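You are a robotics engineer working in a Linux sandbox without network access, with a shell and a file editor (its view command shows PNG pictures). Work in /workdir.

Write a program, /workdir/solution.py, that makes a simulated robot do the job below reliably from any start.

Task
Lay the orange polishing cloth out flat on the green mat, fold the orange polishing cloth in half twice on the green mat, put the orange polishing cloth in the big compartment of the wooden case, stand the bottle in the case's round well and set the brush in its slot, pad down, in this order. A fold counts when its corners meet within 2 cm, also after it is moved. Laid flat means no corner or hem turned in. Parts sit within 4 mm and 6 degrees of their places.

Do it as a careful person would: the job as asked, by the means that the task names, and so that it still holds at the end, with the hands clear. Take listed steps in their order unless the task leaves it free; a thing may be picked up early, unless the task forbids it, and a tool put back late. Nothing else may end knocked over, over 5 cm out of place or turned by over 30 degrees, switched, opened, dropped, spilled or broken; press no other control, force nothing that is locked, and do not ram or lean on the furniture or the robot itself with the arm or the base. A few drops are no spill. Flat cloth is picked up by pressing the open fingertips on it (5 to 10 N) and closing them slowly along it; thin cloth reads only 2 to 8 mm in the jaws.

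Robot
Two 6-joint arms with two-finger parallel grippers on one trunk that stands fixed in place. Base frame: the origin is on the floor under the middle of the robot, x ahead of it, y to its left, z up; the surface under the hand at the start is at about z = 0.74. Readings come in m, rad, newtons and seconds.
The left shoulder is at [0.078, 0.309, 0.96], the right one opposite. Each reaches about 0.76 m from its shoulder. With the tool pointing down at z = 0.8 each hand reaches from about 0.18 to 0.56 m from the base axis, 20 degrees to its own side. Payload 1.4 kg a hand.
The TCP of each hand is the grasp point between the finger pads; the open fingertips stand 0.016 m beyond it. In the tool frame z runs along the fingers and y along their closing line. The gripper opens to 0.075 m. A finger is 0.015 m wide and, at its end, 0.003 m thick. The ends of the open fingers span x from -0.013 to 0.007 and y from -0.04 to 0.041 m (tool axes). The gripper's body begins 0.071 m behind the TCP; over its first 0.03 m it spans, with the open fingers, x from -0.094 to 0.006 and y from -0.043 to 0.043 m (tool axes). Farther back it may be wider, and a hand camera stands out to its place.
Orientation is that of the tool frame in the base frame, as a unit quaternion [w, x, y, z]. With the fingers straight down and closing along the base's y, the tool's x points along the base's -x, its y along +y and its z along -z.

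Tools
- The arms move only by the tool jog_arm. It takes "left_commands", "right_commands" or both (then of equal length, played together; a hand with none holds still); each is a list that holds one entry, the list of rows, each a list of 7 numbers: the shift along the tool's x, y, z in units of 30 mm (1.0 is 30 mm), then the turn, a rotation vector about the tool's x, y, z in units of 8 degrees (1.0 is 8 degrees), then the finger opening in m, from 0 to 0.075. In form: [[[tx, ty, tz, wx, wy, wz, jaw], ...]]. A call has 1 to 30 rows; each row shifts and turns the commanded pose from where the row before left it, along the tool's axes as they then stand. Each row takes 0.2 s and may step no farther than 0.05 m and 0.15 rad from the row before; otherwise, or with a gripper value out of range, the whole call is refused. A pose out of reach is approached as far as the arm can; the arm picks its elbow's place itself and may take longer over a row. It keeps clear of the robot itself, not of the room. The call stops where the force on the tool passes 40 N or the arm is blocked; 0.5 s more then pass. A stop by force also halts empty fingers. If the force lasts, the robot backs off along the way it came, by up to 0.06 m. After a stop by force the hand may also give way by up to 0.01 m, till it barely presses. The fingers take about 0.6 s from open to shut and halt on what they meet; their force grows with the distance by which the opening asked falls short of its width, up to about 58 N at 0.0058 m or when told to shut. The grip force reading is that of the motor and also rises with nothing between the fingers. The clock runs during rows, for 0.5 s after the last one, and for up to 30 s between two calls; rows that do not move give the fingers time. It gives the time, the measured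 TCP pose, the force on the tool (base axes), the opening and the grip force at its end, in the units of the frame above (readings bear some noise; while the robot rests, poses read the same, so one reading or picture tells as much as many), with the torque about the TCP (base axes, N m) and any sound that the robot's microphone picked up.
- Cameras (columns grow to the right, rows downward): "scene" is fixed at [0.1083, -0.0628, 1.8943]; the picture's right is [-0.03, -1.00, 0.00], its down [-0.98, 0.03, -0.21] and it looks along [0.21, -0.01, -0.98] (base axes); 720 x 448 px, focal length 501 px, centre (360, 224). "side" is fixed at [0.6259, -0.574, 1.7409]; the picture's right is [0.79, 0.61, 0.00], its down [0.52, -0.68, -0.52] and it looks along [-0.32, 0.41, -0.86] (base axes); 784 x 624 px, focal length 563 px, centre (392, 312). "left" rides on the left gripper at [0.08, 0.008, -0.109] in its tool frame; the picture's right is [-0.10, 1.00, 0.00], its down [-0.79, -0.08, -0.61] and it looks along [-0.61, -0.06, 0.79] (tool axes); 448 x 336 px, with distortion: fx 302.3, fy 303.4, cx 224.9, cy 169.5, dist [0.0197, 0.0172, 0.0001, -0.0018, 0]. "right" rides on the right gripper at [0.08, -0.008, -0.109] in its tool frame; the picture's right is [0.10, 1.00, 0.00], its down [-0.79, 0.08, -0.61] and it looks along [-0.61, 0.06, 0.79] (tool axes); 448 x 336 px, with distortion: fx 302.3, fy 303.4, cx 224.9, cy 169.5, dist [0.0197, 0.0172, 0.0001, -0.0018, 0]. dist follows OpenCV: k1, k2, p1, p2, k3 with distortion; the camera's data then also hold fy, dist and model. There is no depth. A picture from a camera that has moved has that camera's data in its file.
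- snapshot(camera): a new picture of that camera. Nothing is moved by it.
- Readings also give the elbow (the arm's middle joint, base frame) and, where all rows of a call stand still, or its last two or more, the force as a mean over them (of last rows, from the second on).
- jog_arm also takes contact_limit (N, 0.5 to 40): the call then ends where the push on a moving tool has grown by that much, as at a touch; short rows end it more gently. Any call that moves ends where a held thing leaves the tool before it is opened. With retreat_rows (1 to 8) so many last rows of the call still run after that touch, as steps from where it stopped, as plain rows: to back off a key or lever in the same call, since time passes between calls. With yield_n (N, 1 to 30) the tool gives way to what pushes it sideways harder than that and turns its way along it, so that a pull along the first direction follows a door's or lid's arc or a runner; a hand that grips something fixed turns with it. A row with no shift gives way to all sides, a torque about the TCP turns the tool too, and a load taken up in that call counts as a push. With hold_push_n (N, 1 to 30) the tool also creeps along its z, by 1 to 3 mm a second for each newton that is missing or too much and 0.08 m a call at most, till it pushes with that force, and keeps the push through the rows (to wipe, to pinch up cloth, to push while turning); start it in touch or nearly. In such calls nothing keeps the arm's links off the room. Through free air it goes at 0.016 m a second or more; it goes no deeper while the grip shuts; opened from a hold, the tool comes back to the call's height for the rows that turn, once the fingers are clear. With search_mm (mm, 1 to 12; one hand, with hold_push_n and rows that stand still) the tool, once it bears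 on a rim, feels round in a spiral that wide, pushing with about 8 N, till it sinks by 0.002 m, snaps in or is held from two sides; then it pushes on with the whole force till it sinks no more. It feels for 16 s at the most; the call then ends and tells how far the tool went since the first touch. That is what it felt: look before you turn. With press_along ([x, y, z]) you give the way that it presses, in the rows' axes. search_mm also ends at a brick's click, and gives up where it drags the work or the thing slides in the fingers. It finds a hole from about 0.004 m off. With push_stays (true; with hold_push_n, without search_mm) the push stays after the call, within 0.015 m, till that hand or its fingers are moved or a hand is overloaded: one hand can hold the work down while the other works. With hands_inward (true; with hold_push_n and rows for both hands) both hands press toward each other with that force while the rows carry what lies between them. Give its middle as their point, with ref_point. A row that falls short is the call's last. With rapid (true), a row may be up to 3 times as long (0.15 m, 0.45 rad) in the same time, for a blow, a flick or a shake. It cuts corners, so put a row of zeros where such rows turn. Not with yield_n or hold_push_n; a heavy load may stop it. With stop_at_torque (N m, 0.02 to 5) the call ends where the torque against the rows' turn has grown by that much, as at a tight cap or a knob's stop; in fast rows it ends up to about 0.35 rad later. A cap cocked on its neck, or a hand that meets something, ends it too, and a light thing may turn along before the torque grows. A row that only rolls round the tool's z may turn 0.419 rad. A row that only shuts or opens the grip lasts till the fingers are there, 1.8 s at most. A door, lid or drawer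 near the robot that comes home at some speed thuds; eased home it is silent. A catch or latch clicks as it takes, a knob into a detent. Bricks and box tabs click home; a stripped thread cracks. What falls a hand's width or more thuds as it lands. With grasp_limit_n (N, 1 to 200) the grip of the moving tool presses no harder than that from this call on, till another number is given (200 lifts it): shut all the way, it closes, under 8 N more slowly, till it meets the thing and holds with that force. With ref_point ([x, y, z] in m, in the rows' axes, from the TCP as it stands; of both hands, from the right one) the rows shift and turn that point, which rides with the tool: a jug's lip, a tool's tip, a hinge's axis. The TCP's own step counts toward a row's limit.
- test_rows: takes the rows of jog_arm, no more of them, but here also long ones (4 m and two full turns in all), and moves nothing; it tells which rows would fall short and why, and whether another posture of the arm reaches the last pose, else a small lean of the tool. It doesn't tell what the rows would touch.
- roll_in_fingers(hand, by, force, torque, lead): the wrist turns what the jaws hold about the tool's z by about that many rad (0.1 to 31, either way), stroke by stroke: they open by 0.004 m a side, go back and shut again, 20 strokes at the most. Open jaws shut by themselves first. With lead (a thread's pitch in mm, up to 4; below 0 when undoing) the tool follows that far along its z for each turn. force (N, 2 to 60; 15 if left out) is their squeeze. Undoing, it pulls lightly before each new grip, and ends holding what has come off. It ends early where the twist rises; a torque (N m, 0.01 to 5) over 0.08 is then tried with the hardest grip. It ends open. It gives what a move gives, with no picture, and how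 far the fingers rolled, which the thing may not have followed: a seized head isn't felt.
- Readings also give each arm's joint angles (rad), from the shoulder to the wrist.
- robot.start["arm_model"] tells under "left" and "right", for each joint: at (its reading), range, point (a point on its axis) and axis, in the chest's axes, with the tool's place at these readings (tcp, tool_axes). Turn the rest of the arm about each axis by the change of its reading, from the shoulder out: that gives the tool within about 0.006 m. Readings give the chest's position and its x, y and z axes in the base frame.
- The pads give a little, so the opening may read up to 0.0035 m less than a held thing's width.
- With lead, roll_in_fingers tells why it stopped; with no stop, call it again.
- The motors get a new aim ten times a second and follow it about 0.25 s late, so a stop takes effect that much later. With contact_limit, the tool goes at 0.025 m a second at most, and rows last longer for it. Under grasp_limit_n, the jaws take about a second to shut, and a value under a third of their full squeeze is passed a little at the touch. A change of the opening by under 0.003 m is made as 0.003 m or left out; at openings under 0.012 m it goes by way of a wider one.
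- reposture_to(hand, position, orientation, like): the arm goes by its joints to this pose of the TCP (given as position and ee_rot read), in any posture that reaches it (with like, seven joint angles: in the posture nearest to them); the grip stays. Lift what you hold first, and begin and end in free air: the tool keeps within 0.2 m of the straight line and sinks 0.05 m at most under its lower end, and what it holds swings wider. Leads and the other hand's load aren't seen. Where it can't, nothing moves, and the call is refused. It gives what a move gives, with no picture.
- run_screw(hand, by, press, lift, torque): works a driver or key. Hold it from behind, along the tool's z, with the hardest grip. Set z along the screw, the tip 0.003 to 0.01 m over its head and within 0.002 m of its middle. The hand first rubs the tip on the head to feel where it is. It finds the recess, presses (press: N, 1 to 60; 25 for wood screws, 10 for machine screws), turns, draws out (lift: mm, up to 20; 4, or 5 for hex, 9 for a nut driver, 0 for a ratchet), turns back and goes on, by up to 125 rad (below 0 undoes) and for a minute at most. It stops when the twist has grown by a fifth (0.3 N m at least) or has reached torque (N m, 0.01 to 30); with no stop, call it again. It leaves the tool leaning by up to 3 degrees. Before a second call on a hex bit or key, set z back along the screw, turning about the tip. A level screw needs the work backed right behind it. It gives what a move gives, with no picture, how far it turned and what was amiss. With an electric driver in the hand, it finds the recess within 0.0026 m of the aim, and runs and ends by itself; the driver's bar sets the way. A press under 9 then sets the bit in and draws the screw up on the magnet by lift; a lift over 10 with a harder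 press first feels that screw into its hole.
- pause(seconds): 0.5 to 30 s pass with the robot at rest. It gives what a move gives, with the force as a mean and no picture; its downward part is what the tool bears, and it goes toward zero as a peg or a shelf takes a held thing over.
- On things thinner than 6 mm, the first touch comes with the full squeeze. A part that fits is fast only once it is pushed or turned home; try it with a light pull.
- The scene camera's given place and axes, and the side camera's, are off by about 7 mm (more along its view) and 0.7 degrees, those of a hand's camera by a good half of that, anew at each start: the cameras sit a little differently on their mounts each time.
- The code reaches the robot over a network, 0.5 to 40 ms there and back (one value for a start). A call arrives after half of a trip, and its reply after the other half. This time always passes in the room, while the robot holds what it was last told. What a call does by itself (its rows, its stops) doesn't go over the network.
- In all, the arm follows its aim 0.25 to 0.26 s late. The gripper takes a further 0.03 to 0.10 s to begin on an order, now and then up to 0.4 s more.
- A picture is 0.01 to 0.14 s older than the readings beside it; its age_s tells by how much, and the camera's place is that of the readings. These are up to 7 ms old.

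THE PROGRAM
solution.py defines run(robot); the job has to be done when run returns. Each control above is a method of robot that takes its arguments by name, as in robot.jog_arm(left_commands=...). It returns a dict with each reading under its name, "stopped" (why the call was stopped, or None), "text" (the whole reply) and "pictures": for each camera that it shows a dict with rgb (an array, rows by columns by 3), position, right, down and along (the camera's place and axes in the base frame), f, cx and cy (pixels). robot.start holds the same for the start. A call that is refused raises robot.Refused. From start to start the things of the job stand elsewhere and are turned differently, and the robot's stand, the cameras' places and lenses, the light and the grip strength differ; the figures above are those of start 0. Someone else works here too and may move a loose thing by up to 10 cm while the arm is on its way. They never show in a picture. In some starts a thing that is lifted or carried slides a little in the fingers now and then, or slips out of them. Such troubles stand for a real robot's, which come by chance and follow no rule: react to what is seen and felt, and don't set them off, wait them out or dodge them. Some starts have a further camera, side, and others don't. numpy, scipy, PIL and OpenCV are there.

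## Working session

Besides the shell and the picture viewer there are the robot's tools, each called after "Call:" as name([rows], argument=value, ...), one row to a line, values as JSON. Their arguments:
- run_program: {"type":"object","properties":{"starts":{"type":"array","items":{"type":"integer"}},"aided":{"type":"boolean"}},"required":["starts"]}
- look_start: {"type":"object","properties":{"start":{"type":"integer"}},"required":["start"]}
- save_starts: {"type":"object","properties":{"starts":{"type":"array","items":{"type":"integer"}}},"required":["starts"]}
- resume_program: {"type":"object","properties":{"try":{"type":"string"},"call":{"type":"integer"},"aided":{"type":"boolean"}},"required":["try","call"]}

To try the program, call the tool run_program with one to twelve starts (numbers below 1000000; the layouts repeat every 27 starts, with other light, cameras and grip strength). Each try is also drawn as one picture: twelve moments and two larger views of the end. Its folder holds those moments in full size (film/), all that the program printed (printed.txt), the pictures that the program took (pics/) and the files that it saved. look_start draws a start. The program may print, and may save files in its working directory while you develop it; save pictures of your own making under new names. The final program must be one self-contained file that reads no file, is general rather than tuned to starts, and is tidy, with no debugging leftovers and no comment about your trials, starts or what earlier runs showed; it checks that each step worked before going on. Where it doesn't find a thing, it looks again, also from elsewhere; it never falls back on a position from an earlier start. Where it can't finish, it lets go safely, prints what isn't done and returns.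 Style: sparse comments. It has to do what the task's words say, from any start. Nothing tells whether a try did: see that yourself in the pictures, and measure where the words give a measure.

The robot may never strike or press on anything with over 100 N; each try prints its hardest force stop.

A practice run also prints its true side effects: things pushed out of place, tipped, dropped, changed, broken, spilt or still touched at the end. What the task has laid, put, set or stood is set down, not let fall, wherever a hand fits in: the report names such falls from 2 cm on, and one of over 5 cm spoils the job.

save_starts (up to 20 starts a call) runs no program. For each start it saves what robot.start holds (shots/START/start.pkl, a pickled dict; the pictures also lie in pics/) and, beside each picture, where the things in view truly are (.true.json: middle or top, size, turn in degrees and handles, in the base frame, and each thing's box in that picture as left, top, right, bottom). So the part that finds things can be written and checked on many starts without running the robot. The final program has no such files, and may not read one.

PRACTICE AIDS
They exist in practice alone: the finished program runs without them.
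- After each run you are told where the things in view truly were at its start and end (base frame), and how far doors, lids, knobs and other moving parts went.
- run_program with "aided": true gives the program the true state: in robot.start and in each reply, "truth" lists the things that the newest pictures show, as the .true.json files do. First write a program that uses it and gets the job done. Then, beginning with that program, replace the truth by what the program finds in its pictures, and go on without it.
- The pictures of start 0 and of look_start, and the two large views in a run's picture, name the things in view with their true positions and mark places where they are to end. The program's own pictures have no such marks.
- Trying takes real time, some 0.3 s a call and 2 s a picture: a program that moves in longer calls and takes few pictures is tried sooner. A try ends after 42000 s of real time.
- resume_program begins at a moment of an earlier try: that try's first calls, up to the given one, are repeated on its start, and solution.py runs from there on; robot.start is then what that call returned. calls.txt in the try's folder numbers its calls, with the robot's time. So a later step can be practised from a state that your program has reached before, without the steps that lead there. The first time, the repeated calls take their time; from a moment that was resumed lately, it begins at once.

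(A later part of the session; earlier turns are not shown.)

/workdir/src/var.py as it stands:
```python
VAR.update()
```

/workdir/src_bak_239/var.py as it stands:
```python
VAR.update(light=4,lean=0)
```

View /workdir/view/t.png

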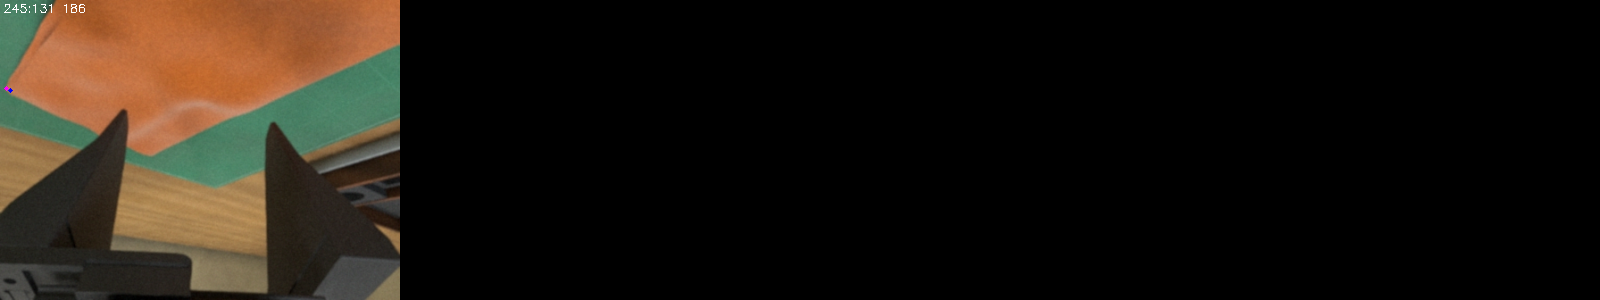

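```bash
cd /workdir; ls; ls src src_bak_210 src_bak_239; wc -l src/[a-h]_*.py src/dev.py; for f in a_core b_hands c_see d_spread e_fold f_things g_stow h_run; do echo $f; diff -q src/$f.py src_bak_239/$f.py; diff -q src_bak_210/$f.py src_bak_239/$f.py; done
```

```text
pics
runs
shots
solution.py
src
src_bak_060
src_bak_108
src_bak_127
src_bak_128
src_bak_136
src_bak_161
src_bak_166
src_bak_184
src_bak_189
src_bak_195
src_bak_200
src_bak_204
src_bak_206
src_bak_210
src_bak_239
start0
tools
view
src:
a_core.py
b_hands.py
c_see.py
d_spread.py
dev.py
e_fold.py
exp1.py
exp10.py
exp100.py
exp101.py
exp102.py
exp103.py
exp104.py
exp11.py
exp12.py
exp13.py
exp14.py
exp15.py
exp16.py
exp17.py
exp18.py
exp19.py
exp2.py
exp20.py
exp21.py
exp22.py
exp23.py
exp24.py
exp25.py
exp26.py
exp27.py
exp28.py
exp29.py
exp3.py
exp30.py
exp31.py
exp32.py
exp33.py
exp34.py
exp35.py
exp36.py
exp37.py
exp38.py
exp4.py
exp40.py
exp41.py
exp42.py
exp43.py
exp44.py
exp45.py
exp46.py
exp47.py
exp48.py
exp49.py
exp5.py
exp50.py
exp51.py
exp52.py
exp53.py
exp54.py
exp55.py
exp56.py
exp57.py
exp58.py
exp59.py
exp6.py
exp60.py
exp61.py
exp62.py
exp63.py
exp64.py
exp65.py
exp66.py
exp7.py
exp70.py
exp71.py
exp72.py
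exp73.py
exp74.py
exp75.py
exp76.py
exp77.py
exp78.py
exp79.py
exp8.py
exp80.py
exp81.py
exp82.py
exp83.py
exp84.py
exp85.py
exp86.py
exp87.py
exp88.py
exp89.py
exp9.py
exp90.py
exp91.py
exp92.py
exp93.py
exp94.py
exp95.py
exp96.py
exp97.py
exp98.py
exp99.py
exp_cal.py
f_things.py
full.py
g_stow.py
h_run.py
k.py
kin0.py
old_fold.py
var.py
x_book.py
x_flip.py
x_single.py
x_smooth.py
x_trial.py
x_util.py

src_bak_210:
a_core.py
b_hands.py
c_see.py
d_spread.py
dev.py
e_fold.py
exp1.py
exp10.py
exp11.py
exp12.py
exp13.py
exp14.py
exp15.py
exp16.py
exp17.py
exp18.py
exp19.py
exp2.py
exp20.py
exp21.py
exp22.py
exp23.py
exp24.py
exp25.py
exp26.py
exp27.py
exp28.py
exp29.py
exp3.py
exp30.py
exp31.py
exp32.py
exp33.py
exp34.py
exp35.py
exp36.py
exp37.py
exp38.py
exp4.py
exp40.py
exp41.py
exp42.py
exp43.py
exp44.py
exp45.py
exp46.py
exp47.py
exp48.py
exp49.py
exp5.py
exp50.py
exp51.py
exp52.py
exp53.py
exp54.py
exp55.py
exp56.py
exp57.py
exp58.py
exp59.py
exp6.py
exp60.py
exp61.py
exp62.py
exp63.py
exp64.py
exp65.py
exp66.py
exp7.py
exp70.py
exp71.py
exp72.py
exp73.py
exp74.py
exp75.py
exp76.py
exp77.py
exp78.py
exp79.py
exp8.py
exp80.py
exp81.py
exp82.py
exp83.py
exp84.py
exp85.py
exp86.py
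exp87.py
exp88.py
exp89.py
exp9.py
exp90.py
exp91.py
exp92.py
exp93.py
exp94.py
exp_cal.py
f_things.py
full.py
g_stow.py
h_run.py
k.py
kin0.py
old_fold.py
x_book.py
x_flip.py
x_single.py
x_smooth.py
x_trial.py
x_util.py

src_bak_239:
a_core.py
b_hands.py
c_see.py
d_spread.py
dev.py
e_fold.py
exp1.py
exp10.py
exp100.py
exp101.py
exp102.py
exp11.py
exp12.py
exp13.py
exp14.py
exp15.py
exp16.py
exp17.py
exp18.py
exp19.py
exp2.py
exp20.py
exp21.py
exp22.py
exp23.py
exp24.py
exp25.py
exp26.py
exp27.py
exp28.py
exp29.py
exp3.py
exp30.py
exp31.py
exp32.py
exp33.py
exp34.py
exp35.py
exp36.py
exp37.py
exp38.py
exp4.py
exp40.py
exp41.py
exp42.py
exp43.py
exp44.py
exp45.py
exp46.py
exp47.py
exp48.py
exp49.py
exp5.py
exp50.py
exp51.py
exp52.py
exp53.py
exp54.py
exp55.py
exp56.py
exp57.py
exp58.py
exp59.py
exp6.py
exp60.py
exp61.py
exp62.py
exp63.py
exp64.py
exp65.py
exp66.py
exp7.py
exp70.py
exp71.py
exp72.py
exp73.py
exp74.py
exp75.py
exp76.py
exp77.py
exp78.py
exp79.py
exp8.py
exp80.py
exp81.py
exp82.py
exp83.py
exp84.py
exp85.py
exp86.py
exp87.py
exp88.py
exp89.py
exp9.py
exp90.py
exp91.py
exp92.py
exp93.py
exp94.py
exp95.py
exp96.py
exp97.py
exp98.py
exp99.py
exp_cal.py
f_things.py
full.py
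g_stow.py
h_run.py
k.py
kin0.py
old_fold.py
var.py
x_book.py
x_flip.py
x_single.py
x_smooth.py
x_trial.py
x_util.py
   654 src/a_core.py
   219 src/b_hands.py
   151 src/c_see.py
   477 src/d_spread.py
   306 src/e_fold.py
   195 src/f_things.py
   235 src/g_stow.py
    33 src/h_run.py
   111 src/dev.py
  2381 total
a_core
Files src/a_core.py and src_bak_239/a_core.py differ
b_hands
Files src/b_hands.py and src_bak_239/b_hands.py differ
Files src_bak_210/b_hands.py and src_bak_239/b_hands.py differ
c_see
d_spread
Files src/d_spread.py and src_bak_239/d_spread.py differ
e_fold
Files src/e_fold.py and src_bak_239/e_fold.py differ
Files src_bak_210/e_fold.py and src_bak_239/e_fold.py differ
f_things
Files src/f_things.py and src_bak_239/f_things.py differ
g_stow
Files src/g_stow.py and src_bak_239/g_stow.py differ
h_run
```

```bash
cd /workdir; cat src_bak_239/e_fold.py
```

```text
# ---------------------------------------------------------------- folding and packing the cloth

FOUR_LAYERS = 0.0021
SHOVEL, BITE = 1.05, 0.026
VAR = {'push': (16,), 'n': 0, 'light': 4, 'lean': 0}  # DEV
BRINK = (-0.04, 0.07), (-0.015, 0.04), (0.03, 0.028)
Grip = namedtuple("Grip", "outs tilts gap push lead stack")
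SINGLE = Grip((0.076, 0.076), (0.47, 0.47), GAP, 6, 0.0025, 0.004)
DOUBLE = Grip((0.05, 0.046), (0.47, 0.65), OPEN, 10, 0.0015, 0.006)


def unmoved(view, shape):
    """Whether a hand's camera still finds the cloth where the survey did."""
    cloth, bare = (view.sample(mask, shape.grid.points(height)) > 0.5
                   for mask, height in zip(cloth_pixels(view), (0.01, 0.002)))
    depth = shape.depth()
    steep = np.linalg.norm(shape.grid.xy - view.pos[:2], axis=-1) < 1.6 * (view.pos[2] - TABLE)
    wrong = steep & bare & (depth > 0.012) | largest(steep & cloth) & (depth < -0.015) & (depth > -0.035)
    if wrong.sum() * shape.grid.step ** 2 > 1e-4: print('   unmoved', int(wrong.sum() * shape.grid.step ** 2 * 1e6)); _moved.append((view.__dict__, shape.mask, shape.grid.origin)); pickle.dump(_moved, open('moved.pkl', 'wb'))  # DEV
    return wrong.sum() * shape.grid.step ** 2 < 0.001


def halved(rig, places, lead):
    """Raises the ridge a little and tells whether the cloth then reaches equally far on both sides of each hand."""
    rig.move({arm: tipped(xy, 0.03, R) for arm, (xy, R) in places.items()}, speed=0.08, rest=1)
    spans = []
    for arm in places:
        view, grip, yaw = rig.look(arm), tip(arm)[:2] + lead, facing(arm.pose[1])
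        for side in (1, -1):
            points = np.array([[at(grip + t * way(yaw) + s * way(yaw + side * np.pi / 2), 0.002)
                                for s in np.arange(0.05, 0.135, 0.001)] for t in np.arange(0, 0.025, 0.003)])
            spans.append(0.05 + 0.001 * np.median(view.sample(cloth_pixels(view)[0], points).sum(1)))
        keep(rig, 'tent', [view]); c = (own(rig)[:, :2] - grip) @ rot([0, 0, yaw])[:2, :2]; c = c[c[:, 0] < 0.1]; c = c[np.argsort(-c[:, 1])]; print('  [%d] tent' % rig.robot.n, arm.side[0], mm(spans[-2:]), 'true', mm(c[:, 1]), mm(c[:, 0]), 'w', mm(arm.width * 10))  # DEV
    return np.ptp(spans) < 0.012


def take_middle(rig, shape, grip):
    """Both hands pinch the cloth's middle line, each on its own side."""
    corners = shape.box()[0]
    hems = {side: (corners[1, side] + corners[-1, side]) / 2 for side in (1, -1)}
    centre, across = (hems[1] + hems[-1]) / 2, unit(hems[1] - hems[-1])
    if grip is DOUBLE:
        across = way(shape.misfit(TURNED)[1] + np.pi / 2)
        centre = np.mean([rim(shape, centre, way(heading(across) + side * np.pi / 2)) for side in (1, -1)], 0)
    centre = (rim(shape, centre, across) + rim(shape, centre, -across)) / 2
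    lead = grip.lead * way(heading(across) - np.pi / 2)
    places = {arm: (centre - lead + arm.sign * out * across, tool(heading(-arm.sign * across), tilt, arm.sign * VAR['lean'] * (grip is DOUBLE)))
              for arm, out, tilt in zip(rig.arms, grip.outs, grip.tilts)}
    if min(arm.margin(tipped(xy, 0, R)) for arm, (xy, R) in places.items()) < 0.04:
        if grip is DOUBLE:
            turn(rig, shape, TURNED, (rig.mat.local(centre)[0] - 0.01, lane(rig) + 0.02), 0.05)
        else:
            near = {arm: corners[-1, arm.sign] + 0.014 * np.array([1, -arm.sign]) for arm in rig.arms}
            stroke(rig, {arm: (xy, xy + [-0.022, 0.004]) for arm, xy in near.items()})
        raise Setback("the cloth was out of reach")
    above = {arm: tipped(centre + arm.sign * 0.116 * across, 0.06, R) for arm, (xy, R) in places.items()}
    must(rig.swing(above, jaw=grip.gap))
    must(all(unmoved(rig.look(arm), shape) for arm in places), "the cloth has been moved")
    c0 = own(rig)[rig.order]  # DEV
    push = grip.push
    if grip is DOUBLE: push = VAR['push'][VAR['n'] % len(VAR['push'])]; VAR['n'] += 1  # DEV
    good = pinch(rig, places, grip.gap, push, ease=0.019, light=VAR['light'] if grip is DOUBLE else LIGHT)
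    if grip is DOUBLE: print('  [%d] shut2 g%d e19 tilt 0' % (rig.robot.n, grip.gap * 100000 + push), *[str(mm(x)).replace(' ', '') for x in ((c0[:, :2] - centre) @ way(heading(across) + np.pi / 2), (shot(rig, rig.right, 'f') or own(rig)[rig.order] - c0)[:, :2] @ way(heading(across) + np.pi / 2), (own(rig)[rig.order] - c0)[:, :2] @ across)], 'w', mm(rig.left.width * 10) * 100 + mm(rig.right.width * 10))  # DEV
    if not (good and (halved(rig, places, lead) if grip is SINGLE else 0.0021 < rig.right.width < 0.006 and (halved(rig, places, lead) or True))):
        iron(rig, places, min(grip.gap + 0.004, OPEN), 0.4 * grip.push)
        raise Setback("the pinch missed the middle")
    say(rig, 'pinched')  # DEV


def fold(rig, shape, grip, crease):
    """Both hands lift the cloth by its middle line and draw it over the table's edge, one half on the other."""
    mat = rig.mat
    take_middle(rig, shape, grip)
    span, (x, y) = between(rig) + 0.006, mat.local((tip(rig.left) + tip(rig.right)) / 2)

    def pose(arm, xy, height):
        R = tool(mat.yaw - arm.sign * np.pi / 2, grip.tilts[arm is rig.right])
        return tipped(xy, height, R) if arm.margin(tipped(xy, height, R)) > 0.06 else nearest(rig, arm, xy, height, R)

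    def go(path, y=lane(rig), span=span, **options):
        goals = {arm: [pose(arm, mat.point(x, y + arm.sign * span / 2), height) for x, height in path] for arm in rig.arms}
        must(rig.move(goals, **options) or not rig.left.holding)

    go([(x - 0.01, 0.06), (x - 0.06, 0.14)], y, speed=0.1)
    go([(rig.edge - 0.045, 0.14)], rest=2)
    rel(rig, 'hang' + '12'[grip is DOUBLE], mat.yaw)  # DEV
    go([*[(rig.edge + s, height) for s, height in BRINK], (rig.edge + 0.075, grip.stack), (crease, grip.stack)], speed=0.12, rest=1)
    rel(rig, 'laid' + '12'[grip is DOUBLE], mat.yaw)  # DEV
    rig.left.holding = rig.right.holding = 0.0
    go([(crease + 0.012, 0.008)], speed=0.06, jaw=0.02, rest=2)
    go([(crease + 0.022 + grip.gap / 2, 0.01), (crease + 0.032 + grip.gap / 2, 0.05)], speed=0.06, jaw=OPEN)
    rel(rig, 'free' + '12'[grip is DOUBLE], mat.yaw)  # DEV
    go([(crease, 0.08)], span=0.23)


def fold_once(rig, shape):
    ordered(rig)  # DEV
    fold(rig, shape, SINGLE, np.clip(rig.mat.local([0.48, 0])[0], -0.005, 0.05) - 0.015)


def fold_twice(rig, shape):
    fold(rig, shape, DOUBLE, -0.03 - 0.015 * remote(rig))


def turn(rig, shape, size, place, angle=np.pi / 2):
    """The right hand's open fingertips bear on the folded cloth, turn it and slide it to this place on the mat."""
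    def pose(share, height):
        *xy, yaw = first + share * (last - first)
        return tipped(xy, height, tool(yaw - 0.35, 0.45))

    arm, first = rig.right, np.hstack(shape.misfit(size)[:2])
    last = np.r_[rig.mat.point(*place), rig.mat.yaw + angle]
    must(rig.swing({arm: pose(0, 0.07)}, jaw=OPEN) and unmoved(rig.look(arm), shape), "the cloth has been moved")
    must(rig.move({arm: [pose(0, height) for height in (0.03, 0.006)]}, speed=0.12))
    rig.send({arm: [(arm.pressing(pose(share, 0), 4), OPEN) for share in np.r_[0, 0, np.linspace(0, 1.07, 19), 1.07, 1]]})
    rig.move({arm: [pose(1, height) for height in (0.01, 0.04)]}, speed=0.12)
    rel(rig, 'turned', rig.mat.yaw)  # DEV


def turn_strip(rig, shape):
    turn(rig, shape, STRIP, (-0.015 - 0.02 * remote(rig), lane(rig)), np.pi / 2 + 0.1)


def turn_square(rig, shape):
    turn(rig, shape, SQUARE, (-0.045, -0.005))


def rim(shape, centre, outward):
    """The middle of the outline's side that faces this way."""
    d = shape.ring - centre
    far = (d @ outward)[(np.abs(cross(d, outward)) < 0.03) & (d @ outward > 0.03)]
    must(len(far), "the cloth has been moved")
    return centre + np.median(far) * outward


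def scoop(rig, shape):
    """The right hand pins the folded cloth while a finger of the left one slides under its crease. Unlike a pinch,
    this takes all layers and does not shift them."""
    arm, pin = rig.arms
    centre, yaw, _ = shape.misfit(SQUARE)
    outward, R = way(yaw + np.pi / 2), tool(yaw, 0, -SHOVEL)
    crease = rim(shape, centre, outward)

    def shovel(out, height, width=0.04, push=0):
        toe = np.array([-0.003, width / 2 + 0.003, TIP])
        pose = at(crease + out * outward, height) - R @ toe, R
        return (arm.pressing(pose, push, toe), width) if push else pose

    def pinning(height):
        return tipped(crease - 0.085 * outward, height, tool(yaw + np.pi / 2, 0.45))

    must(arm.margin(shovel(-BITE, 0)) > 0.03, "the cloth is out of reach")
    must(rig.swing({arm: shovel(0.04, 0.07), pin: pinning(0.07)}, jaw=OPEN))
    must(unmoved(rig.look(pin), shape), "the cloth has been moved")
    arm.jaw = 0.04
    must(rig.move({arm: [shovel(0.015, h) for h in (0.03, 0.008)], pin: [pinning(h) for h in (0.03, 0.008)]}, speed=0.1))
    rig.send({pin: [(pin.pressing(pinning(0.003), 4), OPEN)],
              arm: [shovel(out, 0, push=1.5) for out in np.r_[0.015, 0.015, np.linspace(0.015, -BITE, 6), -BITE]]})
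    rel(rig, 'under', yaw + np.pi / 2, arm); shot(rig, pin, 'f')  # DEV
    rig.send({arm: [(arm.nominal(shovel(-BITE, 0.002, width)), width) for width in (0.03, 0.02, 0.01, 0, 0, 0)]})
    rig.move({pin: [pinning(h) for h in (0.01, 0.05)]}, speed=0.12)
    rig.park(pin)
    rel(rig, 'wedged 0 w%d' % (arm.width * 1e4), yaw + np.pi / 2, arm)  # DEV
    if not (clasps(arm) and arm.width > FOUR_LAYERS):
        unclasp(rig, [arm], 0.012)
        rig.move({arm: [shovel(0.01, h, 0.012) for h in (0.004, 0.04)]}, speed=0.1)
        raise Setback("the left hand did not get under all layers")
    return crease - BITE * outward


def tow(rig, arm, tilt, path, speed=0.1):
    """Draws the cloth by the crease in the jaws through (x, y, height, lean); the hand turns as the cloth trails."""
    last, course, poses = np.r_[tip(arm), path[0][3]], facing(arm.aim[1]) + arm.sign * np.pi / 2, []
    for stop in path:
        for *xy, height, lean in np.linspace(last, stop, int(norm(stop[:3] - last[:3]) / 0.018) + 2)[1:]:
            course = heading(xy - last[:2] + 0.08 * way(course))
            poses.append(nearest(rig, arm, xy, height, tool(course - arm.sign * np.pi / 2, tilt, -arm.sign * lean)))
            last = np.r_[xy, height, lean]
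    must(rig.move({arm: poses}, speed=speed))


def pack(rig, shape):
    """The left hand tows the cloth over the case's rim into the bay; hanging free, its layers would fan out."""
    arm, case = rig.left, rig.case
    grip, tilt = scoop(rig, shape), 0
    path = (-0.185, 0.048, 0.9), (-0.05, 0.048, 0.7), (0.0, 0.034, 0.6), (0.046, 0.022, 0.5)
    tow(rig, arm, tilt, [np.r_[grip + [0, 0.03], 0.025, SHOVEL],
                         *(np.r_[case.point(BAY + [0, s]), height, lean] for s, height, lean in path)])
    yaw = heading(case.R[:, 1]) - np.pi / 2
    rel(rig, 'bay', yaw + np.pi / 2, arm)  # DEV
    unclasp(rig, [arm], 0.018)
    rig.move({arm: [nearest(rig, arm, case.point(BAY + [0, s]), height, tool(yaw, tilt, -lean))
                    for s, height, lean in ((0.06, 0.028, 0.3), (0.07, 0.06, 0.3), (0.06, 0.1, 0.3))]}, speed=0.08)


def on_case(rig):
    """The cloth in or on the case, whose wood is of its hue but darker."""
    rig.left.jaw = OPEN
    view = inspect(rig, rig.left, at(rig.case.point(BAY), FLOOR), 0.24)
    keep(rig, 'bay', [view])  # DEV
    return Shape([view], Grid(rig.case.point((0, 0)), 0.24, 0.001), height=FLOOR + 0.004, dimmest=-0.55)


def is_packed(rig):
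    shape = on_case(rig)
    if shape.area > 0.001: print('   bay', spreadof(rig), mm(shape.misfit(SQUARE)[2]), mm(np.ptp(shape.ring, axis=0)), mm(np.abs([rig.case.local(xy) - BAY for xy in shape.ring]).max(0)))  # DEV
    return shape.fits(SQUARE, 0.014) and max(np.abs(rig.case.local(xy) - BAY).max() for xy in shape.ring) < 0.083


def fetch(rig):
    """Takes hold of the cloth if it lies in the case or on top of it."""
    arm = rig.left
    for _ in range(3):
        rig.park()
        on_table = survey(rig).area
        shape = on_case(rig)
        in_bay = np.abs((shape.grid.xy - rig.case.point(BAY)) @ rig.case.R[:2, :2]).max(-1) < 0.045
        if shape.area > 0.001 and shape.depth()[in_bay].max() > 0.02:
            spot = shape.deepest(in_bay), FLOOR
        elif shape.area > 0.001 and on_table < 0.003 and shape.depth().max() > 0.015:
            spot = shape.deepest(), RIM
        else:
            return False
        if take_top(rig, [arm], *spot):
            return True
        release(rig, [arm])
    return False


def advance(rig, step, shape, size, within):
    """Tries the step as long as the cloth's outline is of this size; returns the outline that comes of it."""
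    for _ in range(4):
        must(shape.fits(size, within), "the cloth lies askew")
        done = False
        try:
            step(rig, shape)
            done = True
        except Setback as setback:
            print('  setback', step.__name__, setback)  # DEV
            must(not any(arm.holding for arm in rig.arms), setback)
        release(rig, rig.arms)
        shape = survey(rig)
        say(rig, step.__name__ + ' %s' % (mm([shape.misfit(z)[2] for z in (FLAT, STRIP, TURNED, SQUARE)]) if shape.area > 0.001 else None))  # DEV
        if done:
            return shape
    raise Setback("the hands did not get hold of the cloth")


def is_square(rig, shape):
    view = inspect(rig, rig.right, at(shape.centre), 0.2)
    rig.park()
    keep(rig, 'sq', [view])  # DEV
    shape = Shape([view], Grid(shape.centre, 0.14, 0.001), rig.obstacles, 0.005)
    if shape.area > 0.001: print('   square', spreadof(rig), mm(shape.misfit(SQUARE)[2]), mm(cv2.minAreaRect(shape.ring.astype(np.float32))[1]))  # DEV
    return shape.fits(SQUARE, 0.016)


def fold_and_pack(rig, shape):
    shape = advance(rig, fold_once, shape, FLAT, 0.012)
    shape = advance(rig, turn_strip, shape, STRIP, 0.014)
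    shape = advance(rig, fold_twice, shape, TURNED, 0.016)
    shape = advance(rig, turn_square, shape, SQUARE, 0.03)
    must(shape.area > 0.001 and is_square(rig, shape), "the corners do not meet")
    locate_case(rig)
    advance(rig, pack, shape, SQUARE, 0.03)
    must(is_packed(rig), "the cloth does not lie folded in the case")


def put_cloth_away(rig):
    for attempt in range(12):
        try:
            return fold_and_pack(rig, spread(rig, attempt > 0))
        except Setback as setback:
            print("Spreading the cloth anew:", setback)
        if not any(arm.holding for arm in rig.arms):
            fetch(rig)
    raise Failed("the cloth would not stay folded")
```

```bash
cd /workdir; cat src/exp104.py; cat tools/v103.sh; head -40 src/exp103.py
```

```text
VAR.update(lean=1.2, bite=0.024, gap=0.07, rise=0.042, margin=0.009, out=0.0, top=0.085, mid=1.2, end=1.05, past=0.0, low=0.012, push=8)
def pics(rig, what):
    rel(rig, what, VAR['yaw']); shot(rig, rig.left, 'f')
def fold_twice(rig, shape):
    helper, arm = rig.arms
    centre, yaw, _ = shape.misfit(TURNED); VAR['yaw'] = yaw
    ahead, left = way(yaw), way(yaw + np.pi / 2)
    near, far, hem = (rim(shape, centre, d) for d in (-ahead, ahead, -left))
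    half, length, middle = (centre - hem) @ left, norm(far - near) / 2, (near + far) / 2
    gap = VAR['gap']; r = length - VAR['margin'] - gap / 2
    def arching(height, out=VAR['out'], s=-r):
        return nearest(rig, helper, middle + s * ahead + out * left, height, tool(yaw - np.pi / 2, 0.47))
    def held(s, out, height, roll=np.pi, lean=VAR['lean'], width=0.0, push=0):
        R = tool(yaw, 0, lean) @ rot([0, 0, -roll])
        toe = np.array([-0.003, -np.cos(roll) * (width / 2 + 0.003), TIP])
        pose = at(middle + s * ahead - (half + out) * left, height) - R @ toe, R
        return (arm.pressing(pose, push, toe) if push else arm.nominal(pose)), width
    must(rig.swing({helper: arching(0.06), arm: arm.true(held(-r, 0.04, 0.05, width=0.07)[0])}, jaw=gap))
    arm.jaw = 0.07
    must(rig.move({helper: [arching(h) for h in (0.03, 0.008)], arm: [arm.true(held(-r, 0.015, h, width=0.07)[0]) for h in (0.03, 0.008)]}, speed=0.1))
    rig.send({helper: [(helper.pressing(arching(0), f), j) for f, j in [(f, gap) for f in np.linspace(0, VAR['push'], 4)] + [(VAR['push'], j) for j in np.linspace(gap, VAR['rise'], 7)]]})
    pics(rig, 'arch')
    rig.send({arm: [held(-r, out, 0, width=0.07, push=1.0) for out in np.r_[0.015, 0.015, np.linspace(0.015, -VAR['bite'], 6), -VAR['bite']]]})
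    pics(rig, 'under')
    rig.send({arm: [held(-r, -VAR['bite'], 0.002 + 0.25 * (0.07 - w), width=w) for w in (0.055, 0.04, 0.025, 0.01, 0, 0, 0)]})
    rig.move({helper: [arching(0.01), arching(0.04), arching(0.07, 0.14, 0)]}, speed=0.12)
    rig.grip([helper], OPEN)
    pics(rig, 'shut')
    def arc(a, b):
        steps = [held(-r * np.cos(t) + VAR['past'] * t / np.pi, -VAR['bite'], VAR['top'] * np.sin(t) + 0.02 + (VAR['low'] - 0.02) * t / np.pi, np.pi - t, np.interp(t, (0, 1.2, 1.9, np.pi), (VAR['lean'], VAR['mid'], VAR['mid'], VAR['end']))) for t in np.arange(a, b + 1) * np.pi / 24]
        must(rig.send({arm: steps + steps[-1:]}))
    arc(1, 12); pics(rig, 'up')
    arc(13, 20); pics(rig, 'over')
    arc(21, 24); pics(rig, 'down')
    rig.send({arm: [held(r + VAR['past'], out - VAR['bite'], h, 0, VAR['end'], w) for out, h, w in ((0, 0.008, 0.01), (0, 0.006, 0.02), (0, 0.006, 0.02), (0.012, 0.006, 0.02), (0.025, 0.006, 0.02), (0.04, 0.008, 0.02), (0.05, 0.03, 0.02), (0.06, 0.06, 0.04))]})
    pics(rig, 'free2')
def main(robot):
    global LIMIT
    LIMIT = 9999
    rig = begin(robot)
    shape = survey(rig)
    if shape.misfit(TURNED)[1] > -0.3:
        turn(rig, shape, TURNED, (np.interp(rig.mat.centre[0], (0.425, 0.525), (0.015, -0.015)), lane(rig)), -0.68); release(rig, rig.arms); shape = survey(rig); say(rig, 'ready')
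    c = own(rig); s = (c[:, :2] - c[:, :2].mean(0)) @ way(-0.5); rig.order = list(np.lexsort((c[:, 2], s < 0)))
    fold_twice(rig, shape)
echo "VAR.update($1)" > src/var.py; echo "$2" >> src/var.py
python3 tools/build.py $(cat tools/ALL) ${EXP:-exp103} var @241_start131:175 @241_start116:185 @241_start108:179 @210_start86:221 @210_start93:227 @210_start81:195 @210_start84:179 $MORE
VAR.update(lean=1.2, bite=0.06, inset=0.016, top=0.085, end=1.1, past=0.0, low=0.015, roll=np.pi)
def pics(rig, what):
    rel(rig, what, VAR['yaw']); shot(rig, rig.left, 'f')
def fold_twice(rig, shape):
    arm, pin = rig.arms
    centre, yaw, _ = shape.misfit(TURNED); VAR['yaw'] = yaw
    ahead, left = way(yaw), way(yaw + np.pi / 2)
    near, far, crease = (rim(shape, centre, d) for d in (-ahead, ahead, left))
    half, r, middle = (crease - centre) @ left, norm(far - near) / 2 - VAR['inset'], (near + far) / 2
    R = tool(yaw, 0, -VAR['lean'])
    corner = shape.ring[np.argmax(shape.ring @ (ahead + left))]; print('  r', mm(r), mm((corner - middle) @ ahead), 'half', mm(half), mm((corner - middle) @ left), 'yaw', yaw)
    def shovel(out, height, width=0.07, push=0):
        toe = np.array([-0.003, width / 2 + 0.003, TIP])
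        pose = at(middle + r * ahead + (half + out) * left, height) - R @ toe, R
        return (arm.pressing(pose, push, toe), width) if push else pose
    def pinning(s, height, out=0.04):
        return nearest(rig, pin, middle + s * ahead - out * left, height, tool(yaw + np.pi / 2, 0.45))
    def held(s, height, roll, lean, out=0):
        H = tool(yaw, 0, -lean) @ rot([0, 0, roll])
        return at(middle + s * ahead + (half - VAR['bite'] + out) * left, height) - H @ [-0.003, 0, TIP], H
    must(rig.swing({arm: shovel(0.03, 0.07), pin: pinning(0.08, 0.07)}, jaw=OPEN))
    arm.jaw = 0.07
    must(rig.move({arm: [shovel(0.012, h) for h in (0.03, 0.008)], pin: [pinning(0.08, h) for h in (0.03, 0.008)]}, speed=0.1))
    rig.send({pin: [(pin.pressing(pinning(0.08, 0.003), 4), OPEN)],
              arm: [shovel(out, 0, push=1.5) for out in np.r_[0.012, 0.012, np.linspace(0.012, -VAR['bite'], 10), -VAR['bite']]]})
    pics(rig, 'under')
    rig.send({arm: [(arm.nominal(shovel(-VAR['bite'], 0.002 + 0.25 * (0.07 - width), width)), width) for width in (0.055, 0.04, 0.025, 0.01, 0, 0, 0)]})
    rig.move({pin: [pinning(0.08, 0.01), pinning(0.08, 0.04), pinning(0, 0.06, 0.12)]}, speed=0.12)
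    pics(rig, 'shut')
    def arc(a, b):
        poses = [held(r * np.cos(t) - VAR['past'] * t / np.pi, VAR['top'] * np.sin(t) + 0.02 + (VAR['low'] - 0.02) * t / np.pi, min(t, VAR['roll']), np.interp(t, (0, np.pi), (VAR['lean'], VAR['end']))) for t in np.arange(a, b + 1) * np.pi / 12]
        must(rig.move({arm: poses}, speed=0.125, rest=1))
    arc(1, 6); pics(rig, 'up')
    arc(7, 10); pics(rig, 'over')
    arc(11, 12); pics(rig, 'down')
    must(rig.move({pin: [pinning(-0.075, h) for h in (0.06, 0.01)]}, speed=0.12))
    rig.send({pin: [(pin.pressing(pinning(-0.075, 0.003), 4), OPEN)] * 2})
    rig.grip([arm], 0.02, 2)
    rig.move({arm: [held(-r - VAR['past'], h, VAR['roll'], VAR['end'], out) for out, h in ((0.07, 0.025), (0.08, 0.07))]}, speed=0.1)
    pics(rig, 'out')
```

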